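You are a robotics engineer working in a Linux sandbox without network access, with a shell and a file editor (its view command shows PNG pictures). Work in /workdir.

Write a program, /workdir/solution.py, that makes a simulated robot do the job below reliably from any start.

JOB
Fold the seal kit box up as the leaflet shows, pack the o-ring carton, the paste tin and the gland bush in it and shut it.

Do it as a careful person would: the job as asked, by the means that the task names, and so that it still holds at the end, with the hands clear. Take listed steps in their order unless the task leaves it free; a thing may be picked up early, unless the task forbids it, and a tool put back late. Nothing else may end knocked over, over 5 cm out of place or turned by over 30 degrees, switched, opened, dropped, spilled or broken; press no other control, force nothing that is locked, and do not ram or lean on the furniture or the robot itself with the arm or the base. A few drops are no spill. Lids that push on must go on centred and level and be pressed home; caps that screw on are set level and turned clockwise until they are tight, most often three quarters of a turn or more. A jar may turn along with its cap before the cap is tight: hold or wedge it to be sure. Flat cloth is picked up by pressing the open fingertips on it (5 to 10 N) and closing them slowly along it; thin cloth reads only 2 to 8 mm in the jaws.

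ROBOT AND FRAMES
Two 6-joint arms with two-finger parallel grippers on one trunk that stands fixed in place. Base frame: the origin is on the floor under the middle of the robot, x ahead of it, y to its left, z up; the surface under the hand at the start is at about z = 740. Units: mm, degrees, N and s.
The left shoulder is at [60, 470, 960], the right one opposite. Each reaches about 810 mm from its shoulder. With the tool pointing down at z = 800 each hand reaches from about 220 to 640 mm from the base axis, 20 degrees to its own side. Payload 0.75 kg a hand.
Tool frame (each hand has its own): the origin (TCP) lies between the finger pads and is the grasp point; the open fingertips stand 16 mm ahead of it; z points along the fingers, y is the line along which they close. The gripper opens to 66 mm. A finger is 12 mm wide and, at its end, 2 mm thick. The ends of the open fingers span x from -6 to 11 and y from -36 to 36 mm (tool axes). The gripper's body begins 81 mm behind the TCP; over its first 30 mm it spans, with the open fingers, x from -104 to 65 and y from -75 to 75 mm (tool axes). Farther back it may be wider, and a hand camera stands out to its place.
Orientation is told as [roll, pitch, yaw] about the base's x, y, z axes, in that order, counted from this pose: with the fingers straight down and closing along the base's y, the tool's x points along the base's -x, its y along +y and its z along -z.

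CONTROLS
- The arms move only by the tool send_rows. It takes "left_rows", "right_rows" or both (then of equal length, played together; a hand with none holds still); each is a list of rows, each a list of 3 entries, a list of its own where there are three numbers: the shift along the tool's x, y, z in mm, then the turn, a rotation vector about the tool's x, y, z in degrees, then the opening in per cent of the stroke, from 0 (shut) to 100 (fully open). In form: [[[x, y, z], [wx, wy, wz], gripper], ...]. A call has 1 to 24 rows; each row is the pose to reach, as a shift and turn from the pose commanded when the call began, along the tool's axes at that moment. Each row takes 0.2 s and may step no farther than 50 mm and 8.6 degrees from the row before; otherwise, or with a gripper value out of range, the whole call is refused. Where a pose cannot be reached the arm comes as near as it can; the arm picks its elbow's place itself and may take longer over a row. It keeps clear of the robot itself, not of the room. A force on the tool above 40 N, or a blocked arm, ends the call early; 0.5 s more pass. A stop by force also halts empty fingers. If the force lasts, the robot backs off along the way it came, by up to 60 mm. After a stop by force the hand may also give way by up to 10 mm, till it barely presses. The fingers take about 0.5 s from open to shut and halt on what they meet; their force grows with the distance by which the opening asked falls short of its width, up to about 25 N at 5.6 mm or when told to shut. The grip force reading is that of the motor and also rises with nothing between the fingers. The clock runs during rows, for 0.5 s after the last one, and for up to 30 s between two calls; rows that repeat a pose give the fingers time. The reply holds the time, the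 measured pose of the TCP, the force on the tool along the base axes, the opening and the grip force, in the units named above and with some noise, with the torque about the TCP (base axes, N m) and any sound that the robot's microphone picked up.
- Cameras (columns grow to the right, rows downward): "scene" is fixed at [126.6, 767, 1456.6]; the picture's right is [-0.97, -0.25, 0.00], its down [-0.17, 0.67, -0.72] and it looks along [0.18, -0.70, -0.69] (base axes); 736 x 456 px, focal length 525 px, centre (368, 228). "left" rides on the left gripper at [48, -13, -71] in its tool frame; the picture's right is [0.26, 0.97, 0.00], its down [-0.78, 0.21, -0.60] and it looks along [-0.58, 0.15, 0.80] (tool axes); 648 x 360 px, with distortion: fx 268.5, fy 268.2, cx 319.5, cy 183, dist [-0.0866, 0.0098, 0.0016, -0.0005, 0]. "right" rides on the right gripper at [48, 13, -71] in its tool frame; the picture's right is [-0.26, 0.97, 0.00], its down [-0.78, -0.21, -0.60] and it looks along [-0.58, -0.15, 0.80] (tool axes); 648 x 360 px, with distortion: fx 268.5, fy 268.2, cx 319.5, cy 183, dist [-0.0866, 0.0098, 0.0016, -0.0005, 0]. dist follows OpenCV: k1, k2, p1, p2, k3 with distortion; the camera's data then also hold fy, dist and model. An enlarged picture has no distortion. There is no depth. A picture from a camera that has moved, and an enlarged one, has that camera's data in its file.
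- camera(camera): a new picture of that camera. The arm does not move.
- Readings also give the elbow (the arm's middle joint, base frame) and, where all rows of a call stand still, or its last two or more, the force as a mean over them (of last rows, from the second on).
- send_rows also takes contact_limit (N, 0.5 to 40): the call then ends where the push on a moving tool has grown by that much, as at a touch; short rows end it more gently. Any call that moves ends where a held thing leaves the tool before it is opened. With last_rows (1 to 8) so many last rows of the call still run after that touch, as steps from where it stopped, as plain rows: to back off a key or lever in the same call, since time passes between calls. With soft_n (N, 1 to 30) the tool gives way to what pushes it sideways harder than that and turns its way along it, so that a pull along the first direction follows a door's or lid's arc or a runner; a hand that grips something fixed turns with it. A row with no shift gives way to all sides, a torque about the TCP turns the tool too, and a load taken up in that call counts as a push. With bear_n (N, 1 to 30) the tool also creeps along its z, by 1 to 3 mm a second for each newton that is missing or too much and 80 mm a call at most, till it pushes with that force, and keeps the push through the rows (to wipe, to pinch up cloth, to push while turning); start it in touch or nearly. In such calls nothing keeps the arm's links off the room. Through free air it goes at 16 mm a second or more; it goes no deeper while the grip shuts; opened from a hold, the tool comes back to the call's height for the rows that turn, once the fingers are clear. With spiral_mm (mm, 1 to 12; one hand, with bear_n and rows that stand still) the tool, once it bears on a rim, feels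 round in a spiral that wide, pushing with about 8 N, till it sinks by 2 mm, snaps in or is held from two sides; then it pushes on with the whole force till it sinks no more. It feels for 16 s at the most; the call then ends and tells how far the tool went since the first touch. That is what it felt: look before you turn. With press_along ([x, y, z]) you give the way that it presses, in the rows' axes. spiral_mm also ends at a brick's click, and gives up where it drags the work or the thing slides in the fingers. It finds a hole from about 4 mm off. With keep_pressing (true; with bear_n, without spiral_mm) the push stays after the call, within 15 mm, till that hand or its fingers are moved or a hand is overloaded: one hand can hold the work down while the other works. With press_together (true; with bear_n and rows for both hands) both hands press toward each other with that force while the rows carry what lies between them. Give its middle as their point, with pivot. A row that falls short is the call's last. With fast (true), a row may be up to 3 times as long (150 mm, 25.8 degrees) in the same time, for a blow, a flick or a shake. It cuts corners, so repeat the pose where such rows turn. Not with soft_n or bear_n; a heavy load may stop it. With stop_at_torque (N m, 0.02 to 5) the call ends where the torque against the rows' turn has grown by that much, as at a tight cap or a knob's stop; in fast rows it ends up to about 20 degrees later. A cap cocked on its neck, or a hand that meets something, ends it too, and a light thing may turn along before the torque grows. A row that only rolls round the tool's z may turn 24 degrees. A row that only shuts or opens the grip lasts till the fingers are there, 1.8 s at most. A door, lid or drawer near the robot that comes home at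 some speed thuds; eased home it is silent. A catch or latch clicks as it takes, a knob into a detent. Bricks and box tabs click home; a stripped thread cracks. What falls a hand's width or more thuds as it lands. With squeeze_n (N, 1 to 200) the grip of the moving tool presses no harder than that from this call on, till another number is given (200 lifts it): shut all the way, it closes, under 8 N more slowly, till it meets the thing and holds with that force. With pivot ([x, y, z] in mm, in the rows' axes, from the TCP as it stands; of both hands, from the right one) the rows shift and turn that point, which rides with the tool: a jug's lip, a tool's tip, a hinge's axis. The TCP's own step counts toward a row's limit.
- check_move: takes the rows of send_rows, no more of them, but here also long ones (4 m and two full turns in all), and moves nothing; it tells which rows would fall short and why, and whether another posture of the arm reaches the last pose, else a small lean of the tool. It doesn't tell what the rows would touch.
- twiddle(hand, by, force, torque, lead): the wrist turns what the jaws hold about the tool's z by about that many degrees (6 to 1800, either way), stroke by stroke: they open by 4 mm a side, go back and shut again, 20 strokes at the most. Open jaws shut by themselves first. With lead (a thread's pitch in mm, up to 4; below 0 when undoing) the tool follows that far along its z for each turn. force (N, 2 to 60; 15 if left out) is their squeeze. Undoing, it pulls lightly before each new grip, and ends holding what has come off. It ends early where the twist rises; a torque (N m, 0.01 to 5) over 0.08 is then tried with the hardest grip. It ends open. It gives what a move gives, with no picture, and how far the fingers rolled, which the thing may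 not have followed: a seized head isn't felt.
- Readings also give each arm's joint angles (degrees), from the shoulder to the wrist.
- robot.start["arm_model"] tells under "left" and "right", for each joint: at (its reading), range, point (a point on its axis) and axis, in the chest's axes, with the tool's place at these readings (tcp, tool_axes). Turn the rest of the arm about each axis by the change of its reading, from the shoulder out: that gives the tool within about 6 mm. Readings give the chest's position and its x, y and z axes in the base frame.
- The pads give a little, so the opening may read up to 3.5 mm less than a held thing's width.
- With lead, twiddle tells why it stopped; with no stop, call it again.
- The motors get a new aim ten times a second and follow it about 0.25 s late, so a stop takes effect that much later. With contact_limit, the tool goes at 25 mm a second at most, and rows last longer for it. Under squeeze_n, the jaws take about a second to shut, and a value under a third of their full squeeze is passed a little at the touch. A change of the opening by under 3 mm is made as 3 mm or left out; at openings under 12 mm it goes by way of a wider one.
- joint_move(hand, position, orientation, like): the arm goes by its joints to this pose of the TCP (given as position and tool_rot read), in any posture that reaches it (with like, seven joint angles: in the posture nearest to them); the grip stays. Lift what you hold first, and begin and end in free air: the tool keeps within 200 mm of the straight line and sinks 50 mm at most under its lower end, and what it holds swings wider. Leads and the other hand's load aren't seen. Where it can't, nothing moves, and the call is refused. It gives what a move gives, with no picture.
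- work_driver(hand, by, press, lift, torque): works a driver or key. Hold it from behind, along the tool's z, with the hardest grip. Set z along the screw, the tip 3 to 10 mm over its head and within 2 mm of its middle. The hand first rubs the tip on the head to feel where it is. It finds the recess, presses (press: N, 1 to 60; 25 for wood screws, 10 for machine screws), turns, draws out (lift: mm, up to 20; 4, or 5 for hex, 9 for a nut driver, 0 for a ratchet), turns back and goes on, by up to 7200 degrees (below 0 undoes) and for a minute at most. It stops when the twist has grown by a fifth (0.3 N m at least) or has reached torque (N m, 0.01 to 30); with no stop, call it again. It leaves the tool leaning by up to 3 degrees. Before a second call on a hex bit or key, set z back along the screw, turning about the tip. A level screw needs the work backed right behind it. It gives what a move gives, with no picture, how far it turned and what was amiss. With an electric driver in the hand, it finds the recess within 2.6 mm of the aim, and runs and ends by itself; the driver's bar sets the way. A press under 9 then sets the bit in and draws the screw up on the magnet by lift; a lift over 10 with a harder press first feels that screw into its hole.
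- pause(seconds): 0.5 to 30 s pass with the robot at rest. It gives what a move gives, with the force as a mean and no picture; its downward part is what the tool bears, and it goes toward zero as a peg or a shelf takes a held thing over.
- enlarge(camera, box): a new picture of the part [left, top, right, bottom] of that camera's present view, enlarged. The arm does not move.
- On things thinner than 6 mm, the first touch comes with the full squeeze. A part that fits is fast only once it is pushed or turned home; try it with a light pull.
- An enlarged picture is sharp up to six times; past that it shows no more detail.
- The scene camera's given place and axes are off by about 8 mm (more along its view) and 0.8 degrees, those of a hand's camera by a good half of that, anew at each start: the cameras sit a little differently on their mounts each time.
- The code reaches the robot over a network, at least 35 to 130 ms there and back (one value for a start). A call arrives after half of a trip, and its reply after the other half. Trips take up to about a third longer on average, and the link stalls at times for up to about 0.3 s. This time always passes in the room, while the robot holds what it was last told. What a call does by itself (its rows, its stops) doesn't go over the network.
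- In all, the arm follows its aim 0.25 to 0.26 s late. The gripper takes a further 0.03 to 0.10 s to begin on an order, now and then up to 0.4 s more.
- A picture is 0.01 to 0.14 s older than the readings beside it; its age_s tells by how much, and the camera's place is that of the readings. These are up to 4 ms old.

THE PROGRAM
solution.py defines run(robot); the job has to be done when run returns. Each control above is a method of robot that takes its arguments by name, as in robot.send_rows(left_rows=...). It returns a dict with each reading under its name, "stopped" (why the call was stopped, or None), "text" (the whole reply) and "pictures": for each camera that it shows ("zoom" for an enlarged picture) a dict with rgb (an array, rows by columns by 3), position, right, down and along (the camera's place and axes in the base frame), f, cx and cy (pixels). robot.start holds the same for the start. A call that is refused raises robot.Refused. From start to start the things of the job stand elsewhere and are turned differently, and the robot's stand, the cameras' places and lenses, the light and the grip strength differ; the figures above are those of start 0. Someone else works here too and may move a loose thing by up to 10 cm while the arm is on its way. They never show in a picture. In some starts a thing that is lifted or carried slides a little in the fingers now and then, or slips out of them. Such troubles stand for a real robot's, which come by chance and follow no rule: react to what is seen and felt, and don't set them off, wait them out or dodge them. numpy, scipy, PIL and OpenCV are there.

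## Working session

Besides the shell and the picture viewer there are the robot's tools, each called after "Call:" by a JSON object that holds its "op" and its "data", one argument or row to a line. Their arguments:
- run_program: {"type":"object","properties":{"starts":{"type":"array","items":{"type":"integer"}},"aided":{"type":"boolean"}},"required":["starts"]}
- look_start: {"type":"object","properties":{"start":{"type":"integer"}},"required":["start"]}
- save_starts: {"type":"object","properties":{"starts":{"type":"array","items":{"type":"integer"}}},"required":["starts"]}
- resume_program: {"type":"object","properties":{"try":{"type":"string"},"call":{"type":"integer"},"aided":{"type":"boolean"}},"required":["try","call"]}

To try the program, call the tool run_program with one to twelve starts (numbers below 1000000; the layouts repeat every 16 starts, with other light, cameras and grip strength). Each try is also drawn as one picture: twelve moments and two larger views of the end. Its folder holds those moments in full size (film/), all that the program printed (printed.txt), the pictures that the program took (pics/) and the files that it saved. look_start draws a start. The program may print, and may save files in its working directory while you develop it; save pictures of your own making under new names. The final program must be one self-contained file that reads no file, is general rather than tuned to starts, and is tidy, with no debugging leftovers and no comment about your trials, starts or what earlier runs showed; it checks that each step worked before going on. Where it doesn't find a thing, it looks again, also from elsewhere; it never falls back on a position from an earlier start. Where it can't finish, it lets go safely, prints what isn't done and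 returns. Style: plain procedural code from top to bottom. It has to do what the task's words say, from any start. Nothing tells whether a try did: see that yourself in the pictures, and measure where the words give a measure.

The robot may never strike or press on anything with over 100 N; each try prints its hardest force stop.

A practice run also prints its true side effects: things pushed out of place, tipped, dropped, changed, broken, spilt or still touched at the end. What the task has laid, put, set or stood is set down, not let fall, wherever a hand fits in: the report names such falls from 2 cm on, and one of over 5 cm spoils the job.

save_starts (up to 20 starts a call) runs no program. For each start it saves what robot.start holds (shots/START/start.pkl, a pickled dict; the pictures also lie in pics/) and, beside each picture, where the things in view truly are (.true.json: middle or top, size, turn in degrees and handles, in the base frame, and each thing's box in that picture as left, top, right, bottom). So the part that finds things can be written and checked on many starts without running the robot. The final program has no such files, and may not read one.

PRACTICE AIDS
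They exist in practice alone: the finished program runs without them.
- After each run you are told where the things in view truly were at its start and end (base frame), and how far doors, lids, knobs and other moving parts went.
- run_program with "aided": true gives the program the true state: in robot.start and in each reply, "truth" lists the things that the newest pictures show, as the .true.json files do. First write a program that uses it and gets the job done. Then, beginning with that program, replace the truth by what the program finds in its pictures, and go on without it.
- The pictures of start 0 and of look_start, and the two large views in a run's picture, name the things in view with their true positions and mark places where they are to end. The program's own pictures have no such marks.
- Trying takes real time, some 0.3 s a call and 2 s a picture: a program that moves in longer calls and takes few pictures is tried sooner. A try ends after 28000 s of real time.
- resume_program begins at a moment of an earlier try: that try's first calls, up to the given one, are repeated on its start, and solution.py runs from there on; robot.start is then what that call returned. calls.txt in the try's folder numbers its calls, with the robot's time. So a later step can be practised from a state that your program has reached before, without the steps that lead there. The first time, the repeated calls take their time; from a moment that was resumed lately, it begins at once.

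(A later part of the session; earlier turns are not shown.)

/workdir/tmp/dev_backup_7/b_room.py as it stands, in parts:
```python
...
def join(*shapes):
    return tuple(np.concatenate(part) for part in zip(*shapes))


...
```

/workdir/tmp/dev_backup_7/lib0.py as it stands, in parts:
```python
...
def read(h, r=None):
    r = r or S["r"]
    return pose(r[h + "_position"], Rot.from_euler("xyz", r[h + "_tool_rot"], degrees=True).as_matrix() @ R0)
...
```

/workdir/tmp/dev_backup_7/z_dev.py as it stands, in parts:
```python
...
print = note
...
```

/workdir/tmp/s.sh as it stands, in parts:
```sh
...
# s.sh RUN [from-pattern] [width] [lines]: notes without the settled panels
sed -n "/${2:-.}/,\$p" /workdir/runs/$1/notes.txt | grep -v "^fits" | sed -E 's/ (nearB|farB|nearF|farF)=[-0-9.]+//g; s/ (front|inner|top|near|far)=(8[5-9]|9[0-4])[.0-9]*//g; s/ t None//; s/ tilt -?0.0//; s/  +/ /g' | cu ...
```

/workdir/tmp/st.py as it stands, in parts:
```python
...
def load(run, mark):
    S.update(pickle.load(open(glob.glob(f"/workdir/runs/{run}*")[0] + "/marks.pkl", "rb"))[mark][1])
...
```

```bash
cd /workdir && sed -n '94,316p' runs/081_start150/notes.txt | grep -v "^fits\|^catch\|pinch: width\|SOUND" | sed -E 's/ (nearB|farB|nearF|farF|near|far|back|lid|flap|nearW|farW)=[-0-9.]+//g; s/ t None//; s/ tilt -?0.0//; s/  +/ /g; s/ F \[[^]]*\]//; s/box \[([0-9]+)\.0, ([0-9]+)\.0, ([0-9]+)\.0\]/[\1 \2 \3]/; s/\(the readings.*//' | awk '!/ again | down /{print} / again | down /{c++; if(c%4==0)print}' | cut -c1-150 | head -150
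```

```text
MARK raised call 280
drag to [375. 80.] 26 by far left
look 14 far call 291 clear 0.73 box [376.1 81.6 740. ] 25.2 front=49 inner=26 || OFF -0.4 0.5 0.2 
#296 over r at [-12.5 -83. 74.7] err [ 3.5 -5.4 0.7] w 34.0 | front=86.1 inner=25.8 top=2.3 [371 83 741] 26.0 t0
#297 f6 r at [-15.1 -75.8 71.4] err [ 0.9 -1.6 -1.4] w 33.8 | front=90.5 inner=31.7 top=5.8 [371 83 741] 26.0 t0
#298 f9 r at [-14.9 -71. 67.8] err [ 1. -1.2 -2.2] w 33.8 | front=90.5 inner=46.2 top=13.2 [371 83 741] 26.0 t0
#299 f11 r at [-15. -67.8 63.3] err [ 1. -1.5 -2.8] w 34.0 | front=90.5 inner=51.0 top=27.9 [371 83 741] 26.0 t0
#300 f12 r at [-15.2 -65.4 56.8] err [ 0.7 -1.4 -4.9] w 34.2 | front=90.5 inner=51.0 top=51.6 [371 83 741] 26.0 t0
#301 f13 r at [-19.5 -60.6 47.6] err [-3.5 2.2 -9.4] w 34.5 | front=90.0 inner=48.6 top=75.1 [371 83 741] 26.0 t0
#302 f14 r at [-24.4 -60.7 37.5] err [ -8.4 2. -14.7] w 34.5 | front=87.7 inner=50.5 top=89.4 [371 83 741] 26.0 t0
stopped: stopped in row 3 (right hand): the held thing left the tool; the commanded pose is now the measured one
#307 down r at [-13.4 -70.9 21.7] err [ 2.6 -2.9 4.8] w 24.2 | front=89.5 inner=58.3 top=97.1 [371 83 741] 26.0 t0
#308 sink0 r at [-13.2 -70.9 21.6] err [ 2.7 -2.9 4.7] w 24.2 | front=89.7 inner=58.3 top=97.1 [371 83 741] 26.0 t0
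#309 up3 r at [-13. -72.3 21.4] err [ 2.9 -4.3 1.4] w 20.0 | front=89.9 inner=71.2 top=89.7 [371 84 741] 26.0 t0
#310 up7 r at [-13.2 -72.8 21.4] err [ 2.8 -4.8 -2.6] w 19.0 | front=89.7 inner=75.1 top=87.2 [371 84 741] 26.0 t0
#311 up11 r at [-13.4 -77. 22.5] err [ 2.5 -9. -5.5] w 9.8 | front=90.5 inner=109.1 top=68.6 [370 84 741] 25.0 t0
#312 up15 r at [-13.8 -77.6 22.6] err [ 2.2 -9.6 -9.4] w 8.2 | front=90.3 inner=110.2 top=69.9 [370 84 742] 25.0 t0
#313 seat r at [-13.1 -77.9 22. ] err [ 0.4 -0.6 -0.7] w 8.8 | front=89.8 inner=104.0 top=76.3 [370 84 741] 25.0 t0
#319 ridge0 l at [ 69.8 -76.9 57.9] err [ 1.3 -0.1 0.8] w 0.0 | front=89.6 inner=100.2 top=80.2 [370 84 742] 25.0 t0
#320 ridge5 l at [ 70. -76.7 57.1] err [1.6 0. 0. ] w 0.0 | front=89.6 inner=100.2 top=80.2 [370 84 742] 25.0 t0
#321 ridge10 l at [ 69.9 -76.6 57. ] err [ 1.4 0.2 -0.1] w 0.0 | front=89.6 inner=99.8 top=80.6 [370 84 742] 25.0 t0
#322 ridge15 l at [ 69.9 -76.5 56.6] err [ 1.4 0.3 -0.5] w 0.0 | front=89.6 inner=96.0 top=84.5 [370 84 742] 25.0 t0
#323 ridge20 l at [ 69.7 -76.2 55.7] err [ 1.2 0.6 -1.4] w 0.0 | front=89.5 inner=87.8 top=92.8 [370 84 742] 25.0 t0
#324 ridge24 l at [ 69.6 -75.9 55.6] err [ 1.1 0.8 -1.5] w 0.0 | front=89.8 inner=86.8 top=93.8 [370 84 742] 25.0 t0
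#325 ridge28 l at [ 69.6 -75.8 55.5] err [ 1.1 0.9 -1.6] w 0.0 | front=89.9 inner=86.0 top=94.5 [370 84 742] 25.0 t0
#327 held l at [ 69.7 -75.5 55.4] err [ 1.2 1.3 -1.8] w 0.0 | front=90.1 inner=85.9 top=94.5 [370 84 742] 25.0 t0
look 15 inner call 334 clear 0.67 box [373.2 85.4 740. ] 24.4 front=60 top=45 inner=22 || OFF -0.9 4.7 -0.7 nearF:73/90 farF:69/90 nearB:96/88 farB:93
MARK sprung call 334
drag to [390. 20.] 2 by far left
look 16 far call 345 clear 0.67 box [391.5 19.5 740. ] 1.3 front=67 top=42 inner=22 || OFF 1.4 3.4 -0.3 nearF:74/90 farF:68/90 nearB:94/88 farB:91/88 
#352 upright r at [ -0.4 -60.4 61.5] err [ 4. -3.9 0.4] w 66.0 | front=89.5 inner=85.5 top=93.7 [385 19 741] 2.0 t0
#356 again r at [ 0.3 -65.4 43.7] err [ 4.7 -4.8 -2.8] w 47.2 | front=89.5 inner=86.3 top=92.9 [385 19 741] 2.0 t0
#360 again r at [ -3. -72.3 27.5] err [ 1.4 -4.7 -7.1] w 28.0 | front=89.5 inner=86.6 top=92.6 [385 19 741] 2.0 t0
#364 down r at [ 2.2 -72.1 19.1] err [ 6.5 -4.1 3.1] w 25.5 | front=89.5 inner=86.6 top=92.6 [385 19 741] 2.0 t0
#365 sink0 r at [ 2.2 -72. 19.1] err [ 6.5 -4. 3.1] w 25.5 | front=89.5 inner=86.6 top=92.6 [385 19 741] 2.0 t0
stopped: stopped in row 2 (left hand): the force on the tool passed its limit at 42 N 
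#366 up3 r at [ 4.4 -78. 19.1] err [0. 0. 0.] w 8.5 | front=90.4 inner=87.9 top=92.7 [386 21 741] 3.0 t0
#367 seat r at [ 5.2 -77.5 19. ] err [ 0.8 0.6 -0.1] w 9.0 | front=90.2 inner=87.9 top=92.6 [387 21 741] 3.0 t0
#374 ridge0 l at [-68.1 -75.6 55.7] err [ 0.5 1.4 -1.4] w 0.0 | front=90.2 inner=87.9 top=92.6 [387 21 741] 3.0 t0
#375 ridge5 l at [-68.2 -75.5 55.3] err [ 0.5 1.5 -1.7] w 0.0 | front=90.2 inner=87.9 top=92.6 [387 21 741] 3.0 t0
#376 ridge10 l at [-68.2 -75.5 55.2] err [ 0.5 1.5 -1.9] w 0.0 | front=90.2 inner=87.9 top=92.6 [387 21 742] 3.0 t0
#377 ridge15 l at [-68.1 -75.5 55.2] err [ 0.6 1.5 -1.8] w 0.0 | front=90.2 inner=87.9 top=92.6 [387 21 742] 3.0 t0
#378 ridge20 l at [-68.1 -75.4 55.2] err [ 0.6 1.6 -1.9] w 0.0 | front=90.2 inner=87.9 top=92.6 [387 21 742] 3.0 t0
#379 ridge24 l at [-68.1 -75.4 55.1] err [ 0.5 1.6 -2. ] w 0.0 | front=90.2 inner=87.9 top=92.7 [387 21 742] 3.0 t0
#380 ridge28 l at [-68.1 -75.3 55.2] err [ 0.5 1.7 -1.9] w 0.0 | front=90.3 inner=87.9 top=92.7 [387 21 742] 3.0 t0
#382 ridge30 l at [-68.2 -75.3 55.2] err [ 0.5 1.7 -1.9] w 0.0 | front=90.4 inner=87.9 top=92.7 [387 21 742] 3.0 t0
#384 ridge32 l at [-68.1 -75.5 55.2] err [ 0.6 1.5 -1.9] w 0.0 | front=90.1 inner=87.4 top=93.2 [387 21 742] 3.0 t0
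#386 ridge34 l at [-68.2 -75.4 55.1] err [ 0.5 1.6 -1.9] w 0.0 | front=90.2 inner=87.4 top=93.2 [387 21 742] 3.0 t0
stopped: stopped in row 3 (left hand): the force on the tool passed its limit at 44 N 
#388 held l at [-68.3 -75.8 55.9] err [-0. -0.1 0.4] w 0.0 | front=89.5 inner=85.9 top=93.3 [387 22 742] 3.0 t0
look 17 inner call 396 clear 0.74 box [393.3 19.2 740. ] 2.6 front=87 top=42 inner=49 || OFF 1.5 -0.3 0.5 nearF:77/90 farF:72/90 top:42/93 inner:49/86
MARK sprung call 396
TROUBLE there is no place on the bench where the hands can do the next step
look 18 floor call 401 clear 0.75 box [393.1 18.3 740. ] 2.8 front=88 top=40 inner=51 || OFF 1.3 -1.2 0.7 nearF:80/90 farF:76/90 top:40/93 inner:51/86
MARK sprung call 401
drag to [360. 20.] 20 by far left
look 19 far call 413 clear 0.72 box [359.6 21.2 740. ] 19.5 front=86 top=40 inner=51 || OFF 0.1 0.1 0.1 nearF:80/90 farF:79/90 front:86/90 top:40/93 i
TROUBLE there is no place on the bench where the hands can do the next step
look 20 floor call 418 clear 0.72 box [359.5 21.5 740. ] 19.4 front=86 top=40 inner=50 || OFF 0.0 0.4 0.1 nearF:81/90 farF:80/90 front:86/90 top:40/93
MARK sprung call 418
drag to [390. 20.] 2 by far left
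look 21 far call 429 clear 0.75 box [390.9 19.1 740. ] 1.8 front=88 top=39 inner=51 || OFF 1.2 -1.0 0.5 nearF:81/90 farF:80/90 top:39/93 inner:51/86
drag to [360.9 19.1] 20 by far left
look 22 far call 440 clear 0.72 box [360.6 20.2 740. ] 18.7 front=86 top=40 inner=53 || OFF -0.1 0.1 0.0 nearF:81/90 farF:81/90 front:86/90 top:40/93 
#444 upright r at [ 1.7 -58.3 63.7] err [ 6.1 -1.9 2.6] w 66.0 | front=89.5 inner=85.9 top=93.3 [356 22 741] 19.0 t0
#448 again r at [ -1.9 -63.2 44.8] err [ 2.4 -2.6 -1.8] w 48.0 | front=89.5 inner=86.1 top=93.1 [355 23 741] 19.0 t0
#452 again r at [ -3.4 -73. 28.5] err [ 0.9 -5.4 -6.1] w 29.2 | front=89.5 inner=86.1 top=93.1 [355 23 741] 19.0 t0
#456 down r at [ 0.2 -69.4 19.1] err [ 4.5 -1.4 3. ] w 26.2 | front=89.5 inner=86.1 top=93.1 [355 23 741] 19.0 t0
#457 sink0 r at [ 0.3 -69.2 19. ] err [ 4.7 -1.2 2.9] w 26.2 | front=89.5 inner=86.1 top=93.1 [355 23 741] 19.0 t0
#458 up3 r at [ 2. -76.4 19. ] err [ 6.4 -8.4 -0. ] w 8.5 | front=90.0 inner=87.2 top=93.4 [356 24 742] 20.0 t0
#459 seat r at [ 2.2 -76.4 18.8] err [ 0.2 -0.1 -0.2] w 9.0 | front=89.8 inner=87.2 top=93.3 [356 24 741] 20.0 t0
#464 ridge0 l at [-68.7 -78.3 59.5] err [-0. -1.5 2.4] w 0.0 | front=89.8 inner=87.2 top=93.3 [356 24 741] 20.0 t0
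#465 ridge5 l at [-69.5 -77.9 56. ] err [-0.9 -1.1 -1.1] w 0.0 | front=90.3 inner=87.2 top=93.3 [356 24 741] 20.0 t0
#466 ridge10 l at [-69.4 -77.9 55.8] err [-0.8 -1.2 -1.3] w 0.0 | front=90.3 inner=87.2 top=93.3 [356 24 741] 20.0 t0
#467 ridge15 l at [-69.4 -77.6 55.7] err [-0.8 -0.9 -1.4] w 0.0 | front=90.5 inner=86.7 top=93.8 [356 24 741] 20.0 t0
#468 ridge20 l at [-69.5 -77.6 55.7] err [-0.8 -0.9 -1.4] w 0.0 | front=90.5 inner=86.6 top=93.9 [356 24 741] 20.0 t0
#469 ridge24 l at [-69.5 -77.7 55.7] err [-0.9 -1. -1.4] w 0.0 | front=90.5 inner=86.6 top=93.9 [356 24 741] 20.0 t0
#470 ridge28 l at [-69.5 -77.7 55.7] err [-0.9 -1. -1.4] w 0.0 | front=90.5 inner=86.6 top=93.9 [356 24 741] 20.0 t0
#472 ridge30 l at [-69.5 -77.7 55.7] err [-0.9 -1. -1.4] w 0.0 | front=90.4 inner=86.6 top=93.9 [356 24 741] 20.0 t0
#474 ridge32 l at [-69.5 -77.6 55.7] err [-0.9 -0.9 -1.4] w 0.0 | front=90.4 inner=86.6 top=93.9 [356 24 741] 20.0 t0
#476 ridge34 l at [-69.5 -77.6 55.7] err [-0.8 -0.9 -1.4] w 0.0 | front=90.4 inner=86.6 top=93.9 [356 24 741] 20.0 t0
#478 held l at [-69.6 -77.6 55.7] err [-0.9 -0.8 -1.4] w 0.0 | front=90.4 inner=86.5 top=94.0 [356 24 742] 20.0 t0
look 23 inner call 485 clear 0.70 box [361.2 21.6 740. ] 19.2 front=90 top=90 inner=90 || OFF -0.1 -0.4 0.1 top:90/93 inner:90/86
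#490 ridge0 r at [ 0.5 -77.3 57.7] err [ 0.5 -0.3 0.4] w 0.2 | front=89.5 inner=86.0 top=93.2 [356 24 742] 20.0 t0
#491 ridge5 r at [ -1.1 -78.2 53.9] err [-1.1 -1.2 -3.4] w 0.2 | front=89.5 inner=86.0 top=93.2 [356 24 742] 20.0 t0
#492 ridge10 r at [ -1.1 -78.2 53.9] err [-1.1 -1.2 -3.4] w 0.2 | front=89.5 inner=86.0 top=93.2 [356 24 742] 20.0 t0
#493 ridge15 r at [ -1. -78.3 53.9] err [-1. -1.3 -3.4] w 0.2 | front=89.5 inner=86.0 top=93.2 [356 24 742] 20.0 t0
#494 ridge20 r at [ -0.9 -78.3 53.9] err [-0.9 -1.3 -3.4] w 0.2 | front=89.5 inner=86.0 top=93.2 [356 24 742] 20.0 t0
#495 ridge24 r at [ -0.9 -78.4 53.9] err [-0.9 -1.4 -3.4] w 0.2 | front=89.5 inner=86.0 top=93.2 [356 24 742] 20.0 t0
#496 ridge28 r at [ -0.8 -78.4 53.9] err [-0.8 -1.4 -3.4] w 0.2 | front=89.5 inner=86.0 top=93.2 [356 24 742] 20.0 t0
#498 ridge30 r at [ -0.8 -78.4 53.9] err [-0.8 -1.4 -3.4] w 0.2 | front=89.5 inner=86.0 top=93.2 [356 24 742] 20.0 t0
#500 ridge32 r at [ -0.9 -78.6 53.9] err [-0.9 -1.6 -3.4] w 0.5 | front=89.5 inner=86.0 top=93.2 [356 24 742] 20.0 t0
#502 ridge34 r at [ -0.9 -78.6 53.8] err [-0.9 -1.6 -3.5] w 0.5 | front=89.5 inner=86.0 top=93.2 [356 24 742] 20.0 t0
look 24 inner call 509 clear 0.71 box [360.1 24.3 740. ] 19.2 front=82 top=44 inner=53 || OFF -0.2 2.6 0.2 farF:77/90 front:82/90 top:44/93 inner:53/8
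MARK sprung call 509
drag to [330. 120.] 20 by far left
look 25 far call 522 clear 0.73 box [328.5 118.6 740. ] 19.4 front=84 top=42 inner=51 || OFF -1.2 1.6 -0.0 farF:78/90 front:84/90 top:42/93 inner:51/8
#528 upright r at [ -9.8 -60.8 62.3] err [ 5.8 -4.3 1.3] w 65.8 | front=89.5 inner=86.0 top=93.2 [324 118 741] 20.0 t0
#532 again r at [-13.7 -65.1 42.9] err [ 1.9 -4.6 -3.6] w 47.2 | front=89.5 inner=86.4 top=92.8 [324 118 741] 20.0 t0
#536 again r at [-16.4 -73.7 25.4] err [-0.8 -6.1 -9.2] w 27.0 | front=89.5 inner=86.5 top=92.7 [324 118 741] 20.0 t0
#540 down r at [ -8.5 -73. 20.4] err [ 7.1 -5. 4.3] w 24.5 | front=89.5 inner=86.6 top=92.6 [324 118 741] 20.0 t0
#541 sink0 r at [ -8.6 -73. 20.3] err [ 7.1 -5. 4.2] w 24.5 | front=89.5 inner=86.6 top=92.6 [324 118 741] 20.0 t0
#542 up3 r at [ -7.7 -79.9 19.3] err [ 7.9 -11.9 0.2] w 8.5 | front=90.4 inner=87.5 top=93.1 [324 119 741] 20.0 t0
#543 seat r at [ -7.5 -80.3 19.2] err [ 0.2 -0.7 -0. ] w 9.0 | front=89.5 inner=87.4 top=93.1 [324 119 741] 20.0 t0
#551 ridge0 l at [ 71.1 -80.2 64.5] err [ 2.3 -3.5 7.6] w 0.0 | front=89.5 inner=87.4 top=93.1 [324 119 741] 20.0 t0
#552 ridge5 l at [ 69.6 -77.1 55.6] err [ 0.8 -0.3 -1.4] w 0.0 | front=89.5 inner=87.4 top=93.1 [324 119 742] 20.0 t0
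#553 ridge10 l at [ 68.5 -76.2 55.1] err [-0.2 0.5 -1.8] w 0.0 | front=89.5 inner=87.4 top=93.1 [324 119 742] 20.0 t0
#554 ridge15 l at [ 67.8 -75.2 54.4] err [-1. 1.6 -2.5] w 0.0 | front=89.5 inner=87.3 top=93.2 [324 119 742] 20.0 t0
#555 ridge20 l at [ 68. -74.3 54.1] err [-0.7 2.5 -2.8] w 0.0 | front=89.5 inner=86.8 top=93.8 [324 119 742] 20.0 t0
#556 ridge24 l at [ 70.3 -71.4 53.5] err [ 1.6 5.4 -3.4] w 0.0 | front=89.5 inner=85.5 top=95.0 [324 118 742] 20.0 t0
#557 ridge28 l at [ 71.5 -71.2 53.7] err [ 2.8 5.6 -3.2] w 0.0 | front=89.5 inner=85.4 top=95.0 [325 118 743] 20.0 t1
#559 ridge30 l at [ 72.3 -71.5 51.8] err [ 3.6 5.2 -5.2] w 0.0 | front=89.5 inner=85.4 top=95.0 [326 117 742] 19.0 t0
#561 ridge32 l at [ 72.4 -71.7 51.8] err [ 3.7 5.1 -5.2] w 0.0 | front=89.5 inner=85.4 top=95.0 [326 117 742] 19.0 t0
#563 ridge34 l at [ 72.4 -71.9 51.6] err [ 3.6 4.9 -5.3] w 0.0 | front=89.5 inner=85.4 top=95.0 [326 117 742] 19.0 t0
#565 held l at [ 72.3 -72.1 51.6] err [ 3.6 4.7 -5.3] w 0.0 | front=89.5 inner=85.2 top=95.0 [326 117 742] 19.0 t0
look 26 inner call 571 clear 0.68 box [354.9 118.8 740. ] 18.9 front=61 top=45 inner=23 || OFF -0.1 2.9 -0.3 nearF:67/90 farF:75/90 nearB:95/88 farB:9
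MARK sprung call 571
drag to [390. 20.] 2 by far left
look 27 far call 582 clear 0.68 box [391.6 21.5 740. ] 1.1 front=74 top=44 inner=24 || OFF 0.1 3.4 -0.3 nearF:68/90 farF:74/90 nearB:93/88 front:74/90
#588 upright r at [ 0.3 -60.6 62.5] err [ 4.7 -4.1 1.4] w 66.0 | front=89.7 inner=85.4 top=93.8 [386 20 741] 2.0 t0
#592 again r at [ 1.4 -65.9 44. ] err [ 5.7 -5.3 -2.5] w 46.0 | front=89.5 inner=86.1 top=93.1 [386 20 741] 2.0 t0
#596 again r at [ -2.2 -72.8 28. ] err [ 2.1 -5.2 -6.6] w 27.0 | front=89.5 inner=86.4 top=92.8 [386 20 741] 2.0 t0
#600 down r at [ 3.4 -73.1 19.2] err [ 7.8 -5.1 3.2] w 24.8 | front=89.5 inner=86.5 top=92.7 [386 21 741] 2.0 t0
#601 sink0 r at [ 3.6 -73. 18.8] err [ 8. -5. 2.8] w 24.8 | front=89.5 inner=86.5 top=92.7 [386 21 741] 2.0 t0
stopped: stopped in row 2 (left hand): the force on the tool passed its limit at 45 N 
#602 up3 r at [ 5.7 -78.3 18.8] err [0. 0. 0.] w 8.5 | front=90.4 inner=87.8 top=92.8 [388 22 742] 3.0 t0
#603 seat r at [ 6.4 -78.1 18.9] err [0.7 0.3 0.1] w 9.0 | front=90.1 inner=87.7 top=92.8 [388 23 741] 3.0 t0
#609 ridge0 l at [-69.2 -75.9 56.9] err [-0.6 1.1 -0.1] w 0.0 | front=90.2 inner=87.7 top=92.8 [388 23 741] 3.0 t0
#610 ridge5 l at [-69.4 -75. 55.6] err [-0.8 2. -1.4] w 0.0 | front=90.4 inner=87.7 top=92.8 [388 23 741] 3.0 t0
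#611 ridge10 l at [-69.4 -75. 55.3] err [-0.8 2. -1.7] w 0.0 | front=90.4 inner=87.7 top=92.8 [388 23 741] 3.0 t0
#612 ridge15 l at [-69.4 -75. 55.2] err [-0.8 2. -1.9] w 0.0 | front=90.4 inner=87.7 top=92.8 [388 23 742] 3.0 t0
#613 ridge20 l at [-69.3 -74.9 55.2] err [-0.7 2.1 -1.9] w 0.0 | front=90.4 inner=87.7 top=92.8 [388 23 742] 3.0 t0
#614 ridge24 l at [-69.3 -74.8 55.2] err [-0.7 2.2 -1.9] w 0.0 | front=90.5 inner=87.7 top=92.8 [388 23 742] 3.0 t0
#615 ridge28 l at [-69.4 -74.8 55.2] err [-0.7 2.2 -1.9] w 0.0 | front=90.5 inner=87.7 top=92.8 [388 23 742] 3.0 t0
#617 ridge30 l at [-69.4 -74.7 55.2] err [-0.7 2.3 -1.9] w 0.0 | front=90.5 inner=87.7 top=92.8 [388 23 742] 3.0 t0
#619 ridge32 l at [-69.4 -74.7 55.2] err [-0.7 2.3 -1.9] w 0.0 | front=90.5 inner=87.6 top=92.9 [388 23 742] 3.0 t0
#621 ridge34 l at [-69.4 -74.6 55.3] err [-0.7 2.4 -1.8] w 0.0 | front=90.5 inner=87.5 top=93.0 [388 23 742] 3.0 t0
#623 held l at [-69.5 -74.7 55.3] err [-0.9 2.3 -1.8] w 0.0 | front=90.4 inner=86.0 top=93.2 [388 23 742] 3.0 t0
look 28 inner call 630 clear 0.71 box [394.2 19.9 740. ] 2.6 front=90 top=90 inner=90 || OFF 0.7 -1.2 0.4 top:90/93 inner:90/86
#634 ridge0 r at [ -1. -78. 57.8] err [-1. -1. 0.5] w 0.5 | front=89.5 inner=86.0 top=93.2 [388 23 742] 3.0 t0
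#635 ridge5 r at [ -1.5 -79.1 53.9] err [-1.5 -2.1 -3.4] w 0.5 | front=89.5 inner=86.0 top=93.2 [388 23 742] 3.0 t0
#636 ridge10 r at [ -1.5 -79.2 53.9] err [-1.5 -2.2 -3.4] w 0.2 | front=89.5 inner=86.0 top=93.2 [388 23 742] 3.0 t0
#637 ridge15 r at [ -1.5 -79.2 53.9] err [-1.5 -2.2 -3.4] w 0.2 | front=89.5 inner=86.0 top=93.2 [388 23 742] 3.0 t0
#638 ridge20 r at [ -1.3 -79.2 53.8] err [-1.3 -2.2 -3.5] w 0.2 | front=89.5 inner=86.0 top=93.2 [388 23 742] 3.0 t0
#639 ridge24 r at [ -1.7 -79.8 53.9] err [-1.7 -2.8 -3.4] w 0.2 | front=89.4 inner=86.0 top=93.2 [388 23 742] 3.0 t0
#640 ridge28 r at [ -1.7 -79.8 53.9] err [-1.7 -2.8 -3.4] w 0.2 | front=89.5 inner=86.0 top=93.2 [388 23 742] 3.0 t0
#642 ridge30 r at [ -1.8 -79.6 53.8] err [-1.8 -2.6 -3.5] w 0.2 | front=89.5 inner=86.0 top=93.2 [388 23 742] 3.0 t0
#644 ridge32 r at [ -1.9 -79.8 53.9] err [-1.9 -2.8 -3.4] w 0.2 | front=89.4 inner=86.0 top=93.2 [388 23 742] 3.0 t0
#646 ridge34 r at [ -2.1 -80. 53.9] err [-2.1 -3. -3.4] w 0.2 | front=89.5 inner=86.0 top=93.2 [388 22 742] 3.0 t0
look 29 inner call 653 clear 0.76 box [394.4 19.1 740. ] 2.7 front=87 top=41 inner=129 || OFF 1.4 -1.0 0.7 top:41/93 inner:129/86
```

```bash
cd /workdir && cat > tmp/q12.py <<'E'
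import glob,re,pickle,sys
for r in sorted(glob.glob("runs/06[0-9]_*")+glob.glob("runs/07[15]_*")+glob.glob("runs/08[1-9]_*")):
    try: L=open(r+"/notes.txt").read().split("\n")
    except OSError: continue
    c=0; on=False; out=[]; fits=""
    for l in L:
        if "SOUND" in l: c+=l.count("click"); out.append(f"<{l.count('click')}click>")
        if l.startswith("MARK raised"): on=True
        if l.startswith("MARK fold_front"): on=False
        if l.startswith("fits"): fits=l[5:]
        m=re.match(r"look (\d+) inner",l)
        if m and on:
            try: d=pickle.load(open(f"{r}/look_{int(m[1]):03d}.pkl","rb"))
            except OSError: continue
            e,t=d["est"][1],d["angles"]
            out.append("est %.0f/%.0f/%.0f true %.0f/%.0f/%.0f"%(*[e[k] for k in("front","top","inner")],*[t[k] for k in("front","top","inner")])+" "+fits.replace("inner ","").replace(", ",","))
    if out: print(r[5:]," ".join(out)[:330])
E
python3 tmp/q12.py | tail -42
```

```text
Traceback (most recent call last):
  File "/workdir/tmp/q12.py", line 15, in <module>
    e,t=d["est"][1],d["angles"]
        ~^^^^^^^
KeyError: 'est'
```

```bash
cd /workdir && sed -i 's/except OSError: continue$/except OSError: continue/; s/            e,t=d\["est"\]/            if "est" not in d: continue\n            e,t=d["est"]/' tmp/q12.py && python3 tmp/q12.py | tail -42 | sed 's/_start/:/'
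```

```text
064:105 <2click> est 90/90/90 true 90/80/99 2 [(276,0.77),(239,0.76),(241,0.68)] est 90/90/90 true 89/91/89 2 [(280,0.77),(253,0.77),(257,0.69)]
064:98 est 53/41/48 true 52/56/38 2 [(254,0.73),(362,0.8),(381,0.8)] est 33/43/47 true 28/56/37 3 [(208,0.59),(248,0.62),(206,0.57),(262,0.65),(434,0.72),(494,0.75)]
067:98 <2click>
069:114 <2click> est 90/90/90 true 90/80/99 2 [(269,0.73),(232,0.72),(264,0.69)] est 90/90/90 true 89/90/89 2 [(261,0.72),(230,0.74),(260,0.69)]
069:116 <2click> est 90/90/90 true 90/80/99 2 [(308,0.77),(261,0.75),(270,0.69)] est 90/90/90 true 89/91/89 2 [(299,0.77),(265,0.76),(285,0.7)]
069:118 est 54/5/93 true 52/34/70 2 [(263,0.73),(346,0.78),(345,0.78)] est 54/5/94 true 52/35/70 2 [(267,0.74),(346,0.78),(334,0.78)] est 54/5/94 true 52/35/71 2 [(267,0.74),(338,0.78),(338,0.78)] est 54/5/95 true 52/35/71 2 [(268,0.74),(339,0.78),(320,0.77)] est 54/5/95 true 52/35/71 2 [(277,0.74),(348,0.78),(335,0.78)] est 18/52/33 tr
069:119 <2click> est 90/90/90 true 90/80/99 2 [(272,0.74),(217,0.72),(236,0.65)] est 90/90/90 true 89/90/89 2 [(278,0.74),(206,0.66),(244,0.66)]
069:120 est 90/90/90 true 90/74/105 2 [(304,0.75),(252,0.74),(289,0.7)] est 54/5/99 true 52/42/64 2 [(294,0.74),(368,0.78),(365,0.78)] est 55/5/98 true 52/42/67 2 [(293,0.74),(351,0.77),(282,0.74)] est 56/5/97 true 52/42/67 2 [(288,0.74),(343,0.77),(341,0.75)]
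069:121 est 54/4/100 true 52/34/76 2 [(241,0.71),(319,0.75),(231,0.72)] est 54/4/100 true 52/34/76 2 [(242,0.71),(317,0.75),(287,0.71)] est 54/4/100 true 52/34/76 2 [(243,0.71),(318,0.75),(285,0.71)] est 54/4/100 true 52/34/76 2 [(238,0.7),(314,0.75),(279,0.7)] est 54/4/100 true 52/34/76 2 [(244,0.71),(317,0.75),(251,0.71)] est 54/5/100
071:100 <2click> est 90/90/90 true 90/93/86 2 [(258,0.73),(231,0.74),(239,0.67)]
071:103 <2click> est 90/90/90 true 89/91/88 2 [(252,0.72),(215,0.67),(248,0.68)]
071:118 <2click> est 90/90/90 true 90/86/93 3 [(-144,0.31),(-85,0.34),(-98,0.35),(448,0.76),(140,0.59),(229,0.58),(-117,0.31),(-80,0.34),(19,0.43)]
071:123 <2click> est 90/90/90 true 90/93/86 2 [(290,0.79),(230,0.7),(272,0.72)]
071:125 <2click> est 90/90/90 true 89/92/87 3 [(-153,0.29),(-85,0.35),(-71,0.37),(430,0.75),(99,0.53),(307,0.63)]
071:126 <2click> est 90/90/90 true 90/94/86 2 [(261,0.72),(243,0.73),(282,0.7),(290,0.74),(249,0.67),(288,0.7)]
071:127 <2click> est 63/45/19 true 90/94/85 2 [(249,0.73),(230,0.75),(251,0.69)] est 90/90/90 true 90/94/85 2 [(258,0.74),(228,0.75),(245,0.69)] est 90/90/90 true 90/94/85 2 [(256,0.74),(228,0.75),(251,0.69)] est 90/90/90 true 90/95/85 2 [(256,0.74),(231,0.75),(249,0.69)]
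071:137 <2click> est 90/90/90 true 90/95/84 2 [(276,0.72),(241,0.73),(254,0.67)]
071:98 <2click> est 90/90/90 true 90/95/85 2 [(284,0.77),(235,0.69),(263,0.69)]
075:112 <2click> <0click>
075:113 <2click> est 90/90/90 true 90/95/86 2 [(334,0.77),(283,0.7),(294,0.71)]
075:115 <2click> est 90/90/90 true 89/89/90 2 [(345,0.79),(273,0.69),(317,0.72)]
075:117 <2click> est 93/42/35 true 90/94/86 3 [(280,0.64),(317,0.66),(332,0.66),(327,0.66),(171,0.58),(405,0.69),(292,0.64),(226,0.59),(333,0.65)] est 90/90/90 true 90/94/85 2 [(339,0.79),(273,0.68),(323,0.74)] est 90/90/90 true 90/94/85 2 [(345,0.79),(288,0.77),(262,0.68)] est 90/90/90 true 90/94/85 2 [(340,0.79),(268,0.69),(318,0.74)]
075:122 <2click> est 90/90/90 true 90/94/86 2 [(288,0.76),(238,0.76),(252,0.68)]
075:124 <2click> est 90/90/90 true 90/95/85 2 [(291,0.76),(231,0.67),(258,0.68)]
075:130 <2click> est 90/90/90 true 90/95/85 2 [(272,0.73),(232,0.69),(256,0.68)]
075:132 est 59/5/95 true 52/56/53 2 [(230,0.7),(341,0.78),(337,0.78),(246,0.72),(346,0.79),(343,0.78)] <2click> est 90/90/90 true 90/94/85 2 [(279,0.76),(254,0.72),(220,0.66)]
075:135 <2click> est 90/90/90 true 89/91/89 2 [(253,0.73),(223,0.72),(228,0.65)]
075:136 <2click> est 90/90/90 true 90/94/86 2 [(273,0.74),(243,0.74),(264,0.7),(273,0.74),(242,0.73),(217,0.65)]
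075:139 <2click> est 90/90/90 true 90/93/86 2 [(304,0.75),(247,0.75),(225,0.65)]
075:143 <2click> est 90/90/90 true 90/94/85 2 [(297,0.75),(237,0.69),(248,0.67)]
081:144 <2click> est 90/90/90 true 90/94/85 3 [(-144,0.31),(-99,0.35),(-89,0.36),(404,0.73),(139,0.61),(306,0.63),(-145,0.31),(-93,0.35),(-77,0.35)]
081:145 <2click> est 90/90/90 true 90/95/86 2 [(286,0.77),(239,0.69),(248,0.71)]
081:148 <2click> est 90/90/90 true 89/92/88 3 [(-172,0.29),(-82,0.35),(-69,0.36),(409,0.73),(88,0.51),(271,0.61)]
081:149 <2click> est 90/90/90 true 90/94/85 2 [(315,0.78),(252,0.72),(281,0.7)]
081:150 <2click> est 60/45/22 true 90/94/86 2 [(221,0.69),(210,0.66),(224,0.67)] est 87/42/49 true 90/93/86 2 [(235,0.71),(225,0.74),(252,0.74)] est 90/90/90 true 90/93/86 2 [(226,0.7),(204,0.71),(206,0.66)] est 82/44/53 true 90/93/86 2 [(226,0.69),(204,0.71),(247,0.71)] est 61/45/23 true 90/94/85 2 [(47,0.48),(193,0.63),(187,0.62),(265
081:151 <2click> est 90/90/90 true 89/91/89 2 [(273,0.74),(230,0.73),(248,0.67)]
081:152 <2click> est 90/90/90 true 90/94/85 2 [(292,0.78),(228,0.67),(275,0.71),(292,0.78),(226,0.67),(229,0.68)]
081:153 <2click> est 90/90/90 true 90/93/86 2 [(251,0.73),(197,0.65),(230,0.66)]
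081:154 <2click> est 90/90/90 true 90/94/86 2 [(272,0.76),(237,0.75),(261,0.7)]
081:155 <2click> est 90/90/90 true 90/94/86 2 [(310,0.76),(245,0.7),(223,0.64)]
081:158 <2click> est 90/90/90 true 90/93/86 2 [(267,0.75),(254,0.73),(259,0.69),(266,0.75),(231,0.68),(265,0.7)]
081:159 <2click> est 90/90/90 true 90/93/86 2 [(274,0.76),(224,0.75),(246,0.68)]
```

```bash
cd /workdir && cat > tmp/q13.py <<'E'
import glob,re,pickle,sys
import numpy as np
for r in sorted(glob.glob("runs/07[15]_*")+glob.glob("runs/08[1-9]_*")):
    try: L=open(r+"/notes.txt").read().split("\n")
    except OSError: continue
    fits=""; out=[]
    for l in L:
        if l.startswith("fits"): fits=l[5:]
        m=re.match(r"look (\d+) lid",l)
        if m:
            d=pickle.load(open(f"{r}/look_{int(m[1]):03d}.pkl","rb"))
            e,t=d["est"][1],d["angles"]; K=("back","lid","flap","near wing","far wing")
            out.append("est "+"/".join("%.0f"%e[k] for k in K)+" true "+"/".join("%.0f"%t[k] for k in K[:2])+" "+fits.replace("lid ","").replace(", ",","))
        if l.startswith("shut?"): out.append("shut "+" ".join("%.2f"%float(x) for x in re.findall(r"float32\(([-0-9.e]+)\)",l)))
    if out and len(out)<5: print(r[5:].replace("_start",":")," ".join(out)[:200])
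E
python3 tmp/q13.py | tail -34
```

```text
071:100 est 88/88/76/82/84 true 88/95 2 [(280,0.82),(237,0.75),(281,0.83),(138,0.62)] shut 0.00 0.02
071:103 est 88/88/75/87/90 true 88/95 2 [(269,0.8),(229,0.73),(174,0.65),(272,0.81)] shut 0.00 0.01
071:118 est 89/93/87/82/84 true 90/92 2 [(344,0.81),(328,0.76),(342,0.81),(286,0.75)] shut 0.01 0.01
071:123 est 88/94/76/82/85 true 88/94 2 [(347,0.87),(276,0.77),(348,0.87),(238,0.75)] shut 0.01 0.02
071:125 est 87/91/87/82/84 true 88/93 2 [(396,0.87),(330,0.78),(362,0.87),(222,0.7)] shut 0.00 0.02
071:126 est 87/89/72/87/86 true 88/95 2 [(273,0.83),(245,0.76),(286,0.84),(228,0.69)] shut 0.00 0.02
071:137 est 108/73/75/83/84 true 88/95 2 [(351,0.82),(237,0.68),(354,0.78),(210,0.69)] shut 0.01 0.03
071:98 est 88/94/77/83/84 true 89/94 2 [(327,0.83),(258,0.73),(328,0.83),(268,0.72)] shut 0.01 0.02
075:112 est 89/93/87/82/85 true 90/93 2 [(347,0.82),(277,0.74),(297,0.82),(274,0.71)] shut 0.01 0.03
075:113 est 113/68/75/83/86 true 88/94 2 [(384,0.86),(304,0.78),(399,0.82),(311,0.73)] shut 0.01 0.02
075:115 est 87/95/87/83/84 true 88/94 2 [(370,0.86),(295,0.76),(359,0.86),(269,0.73)] shut 0.00 0.02
075:117 est 46/17/82/87/80 true 44/20 3 [(3,0.42),(-2,0.42),(-3,0.42),(4,0.42),(153,0.59),(260,0.69),(21,0.44),(154,0.58),(511,0.76),(259,0.67),(180,0.61),(506,0.75)] est 41/19/68/88/66 true 42/20 3 [(62,0.48
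075:122 est 87/89/87/88/83 true 88/95 2 [(279,0.85),(248,0.74),(245,0.74),(167,0.68)] shut 0.01 0.02
075:124 est 87/95/87/88/85 true 88/95 2 [(302,0.82),(239,0.73),(302,0.82),(248,0.7)] shut 0.01 0.02
075:130 est 87/89/87/82/84 true 88/94 2 [(308,0.84),(264,0.76),(301,0.75),(239,0.7)] shut 0.00 0.03
075:132 est 87/95/87/83/87 true 88/95 2 [(329,0.84),(275,0.75),(300,0.84),(263,0.71)] shut 0.01 0.02
075:135 est 88/88/87/90/86 true 88/95 2 [(269,0.82),(216,0.73),(165,0.64),(192,0.66)] shut 0.00 0.02
075:143 est 88/93/87/89/83 true 88/93 2 [(302,0.84),(220,0.74),(242,0.8),(243,0.71)] shut 0.01 0.03
081:144 est 88/95/87/89/86 true 88/95 2 [(289,0.81),(224,0.73),(276,0.82),(284,0.75)] shut 0.00 0.02
081:145 est 88/95/76/87/86 true 88/94 2 [(347,0.84),(280,0.76),(348,0.85),(260,0.73)] shut 0.02 0.02
081:148 est 89/90/87/87/82 true 87/92 2 [(384,0.84),(322,0.78),(375,0.84),(369,0.78)] shut 0.00 0.02
081:149 est 87/95/75/87/86 true 88/95 2 [(310,0.85),(239,0.73),(310,0.85),(216,0.7)] shut 0.01 0.02
081:150 est 88/91/87/81/88 true 88/94 2 [(301,0.81),(284,0.79),(281,0.81),(207,0.71)] shut 0.00 0.02
081:151 est 88/95/75/91/90 true 88/94 2 [(319,0.82),(262,0.74),(319,0.82),(318,0.82)] shut 0.00 0.02
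081:152 est 89/94/75/86/89 true 88/94 2 [(415,0.86),(310,0.77),(419,0.87),(287,0.75)] shut 0.01 0.02
081:153 est 112/69/76/90/87 true 88/94 2 [(273,0.83),(277,0.76),(325,0.78),(271,0.83)] shut 0.00 0.03
081:154 est 87/95/87/83/86 true 88/94 2 [(327,0.85),(247,0.76),(301,0.85),(232,0.75)] shut 0.00 0.02
081:155 est 88/95/87/90/86 true 88/95 2 [(315,0.83),(252,0.73),(265,0.83),(301,0.78)] shut 0.01 0.03
081:158 est 88/91/74/91/90 true 88/94 2 [(300,0.83),(233,0.75),(305,0.83),(206,0.69)] shut 0.00 0.02
081:159 est 110/71/77/88/83 true 88/94 2 [(365,0.85),(313,0.81),(175,0.64),(382,0.82)] shut 0.01 0.01
```

```bash
cd /workdir && cat > tmp/q14.py <<'E'
import glob,re,pickle,sys
import numpy as np
n=0; cl=[]
for r in sorted(glob.glob(sys.argv[1])):
    L=open(r+"/notes.txt").read().split("\n")
    for i,l in enumerate(L):
        m=re.match(r"look (\d+) (.*) call.*clear ([0-9.]+).*OFF (\S+) (\S+) (\S+) ?(.*)",l)
        if m:
            n+=1; cl.append(float(m[3]))
            off=np.array([float(m[k]) for k in (4,5,6)]); bad=[x for x in m[7].split() if abs(np.subtract(*map(float,x.split(":")[1].split("/"))))>7]
            if (np.abs(off)>[3.5,3.5,1.5]).any() or bad:
                if m[2]!="lid" and "start150" not in r: print(r[5:].replace("_start",":"),m[1],m[2],m[3],off,*bad)
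print(n,np.percentile(cl,[0,1,5,50]))
E
python3 tmp/q14.py "runs/081_*" | cut -c1-140 | tail -50
```

```text
081:145 3 far 0.87 [ 0.5 -0.1  0.6] near:9/0
081:145 4 far 0.83 [-0.  -0.   0.3] near:9/0
081:149 5 near 0.82 [-0.  -0.5  0.3] nearB:-12/-21
081:154 6 near 0.82 [-0.9  0.1  0.3] nearB:-13/-23
081:154 7 far 0.82 [-0.7  0.2  0.3] nearB:-15/-23
394 [0.67 0.68 0.72 0.77]
```

```bash
cd /workdir; ls dev; wc -l dev/*.py | tail -60 | head -30; cat dev/mk.py
```

```text
a_base.py
b_room.py
c_box.py
d_see.py
d_track.py
e1.py
e2.py
e3.py
e_hold.py
f_fold.py
fake.py
g_ears.py
h_front.py
i_lid.py
j_pack.py
k_job.py
kin.py
lib0.py
mk.py
plot.py
vis.py
x1.py
x10.py
x11.py
x12.py
x13.py
x14.py
x15.py
x16.py
x17.py
x18.py
x19.py
x2.py
x20.py
x21.py
x22.py
x23.py
x24.py
x25.py
x26.py
x27.py
x28.py
x29.py
x3.py
x30.py
x31.py
x32.py
x33.py
x34.py
x35.py
x36.py
x37.py
x38.py
x39.py
x4.py
x40.py
x41.py
x42.py
x43.py
x44.py
x45.py
x46.py
x47.py
x48.py
x48h.txt
x49.py
x5.py
x6.py
x7.py
x8.py
x9.py
z_dev.py
   214 dev/h_front.py
   161 dev/i_lid.py
   156 dev/j_pack.py
   120 dev/k_job.py
    58 dev/kin.py
    57 dev/lib0.py
    13 dev/mk.py
    13 dev/plot.py
    81 dev/vis.py
    27 dev/x1.py
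    23 dev/x10.py
    33 dev/x11.py
    29 dev/x12.py
    33 dev/x13.py
    10 dev/x14.py
    26 dev/x15.py
    28 dev/x16.py
    38 dev/x17.py
     7 dev/x18.py
    22 dev/x19.py
    25 dev/x2.py
    13 dev/x20.py
     6 dev/x21.py
     9 dev/x22.py
    11 dev/x23.py
     9 dev/x24.py
    17 dev/x25.py
     6 dev/x26.py
    13 dev/x27.py
     6 dev/x28.py
"""mk.py exp.py [run_dir mark]: builds solution.py from the parts, with an optional saved state; mk.py final: without dev lines."""
import sys, glob, pickle, base64, re
src = "".join(open(f).read() for f in sorted(glob.glob("/workdir/dev/[a-y]_*.py")))
if sys.argv[1] == "final":
    src = "".join(l for l in src.splitlines(True) if not re.match(r"\s*(note|note_truth|show|mark)\(", l))
else:
    src += open("/workdir/dev/z_dev.py").read()
    if len(sys.argv) > 2:
        m = pickle.load(open(glob.glob(f"/workdir/runs/{sys.argv[2]}*/marks.pkl")[0], "rb"))[sys.argv[3]]
        src += f"STATE = {base64.b64encode(pickle.dumps(m))!r}\n"; print("resume call", m[0])
    src += open(sys.argv[1]).read()
compile(src, "solution.py", "exec")
open("/workdir/solution.py", "w").write(src)
```

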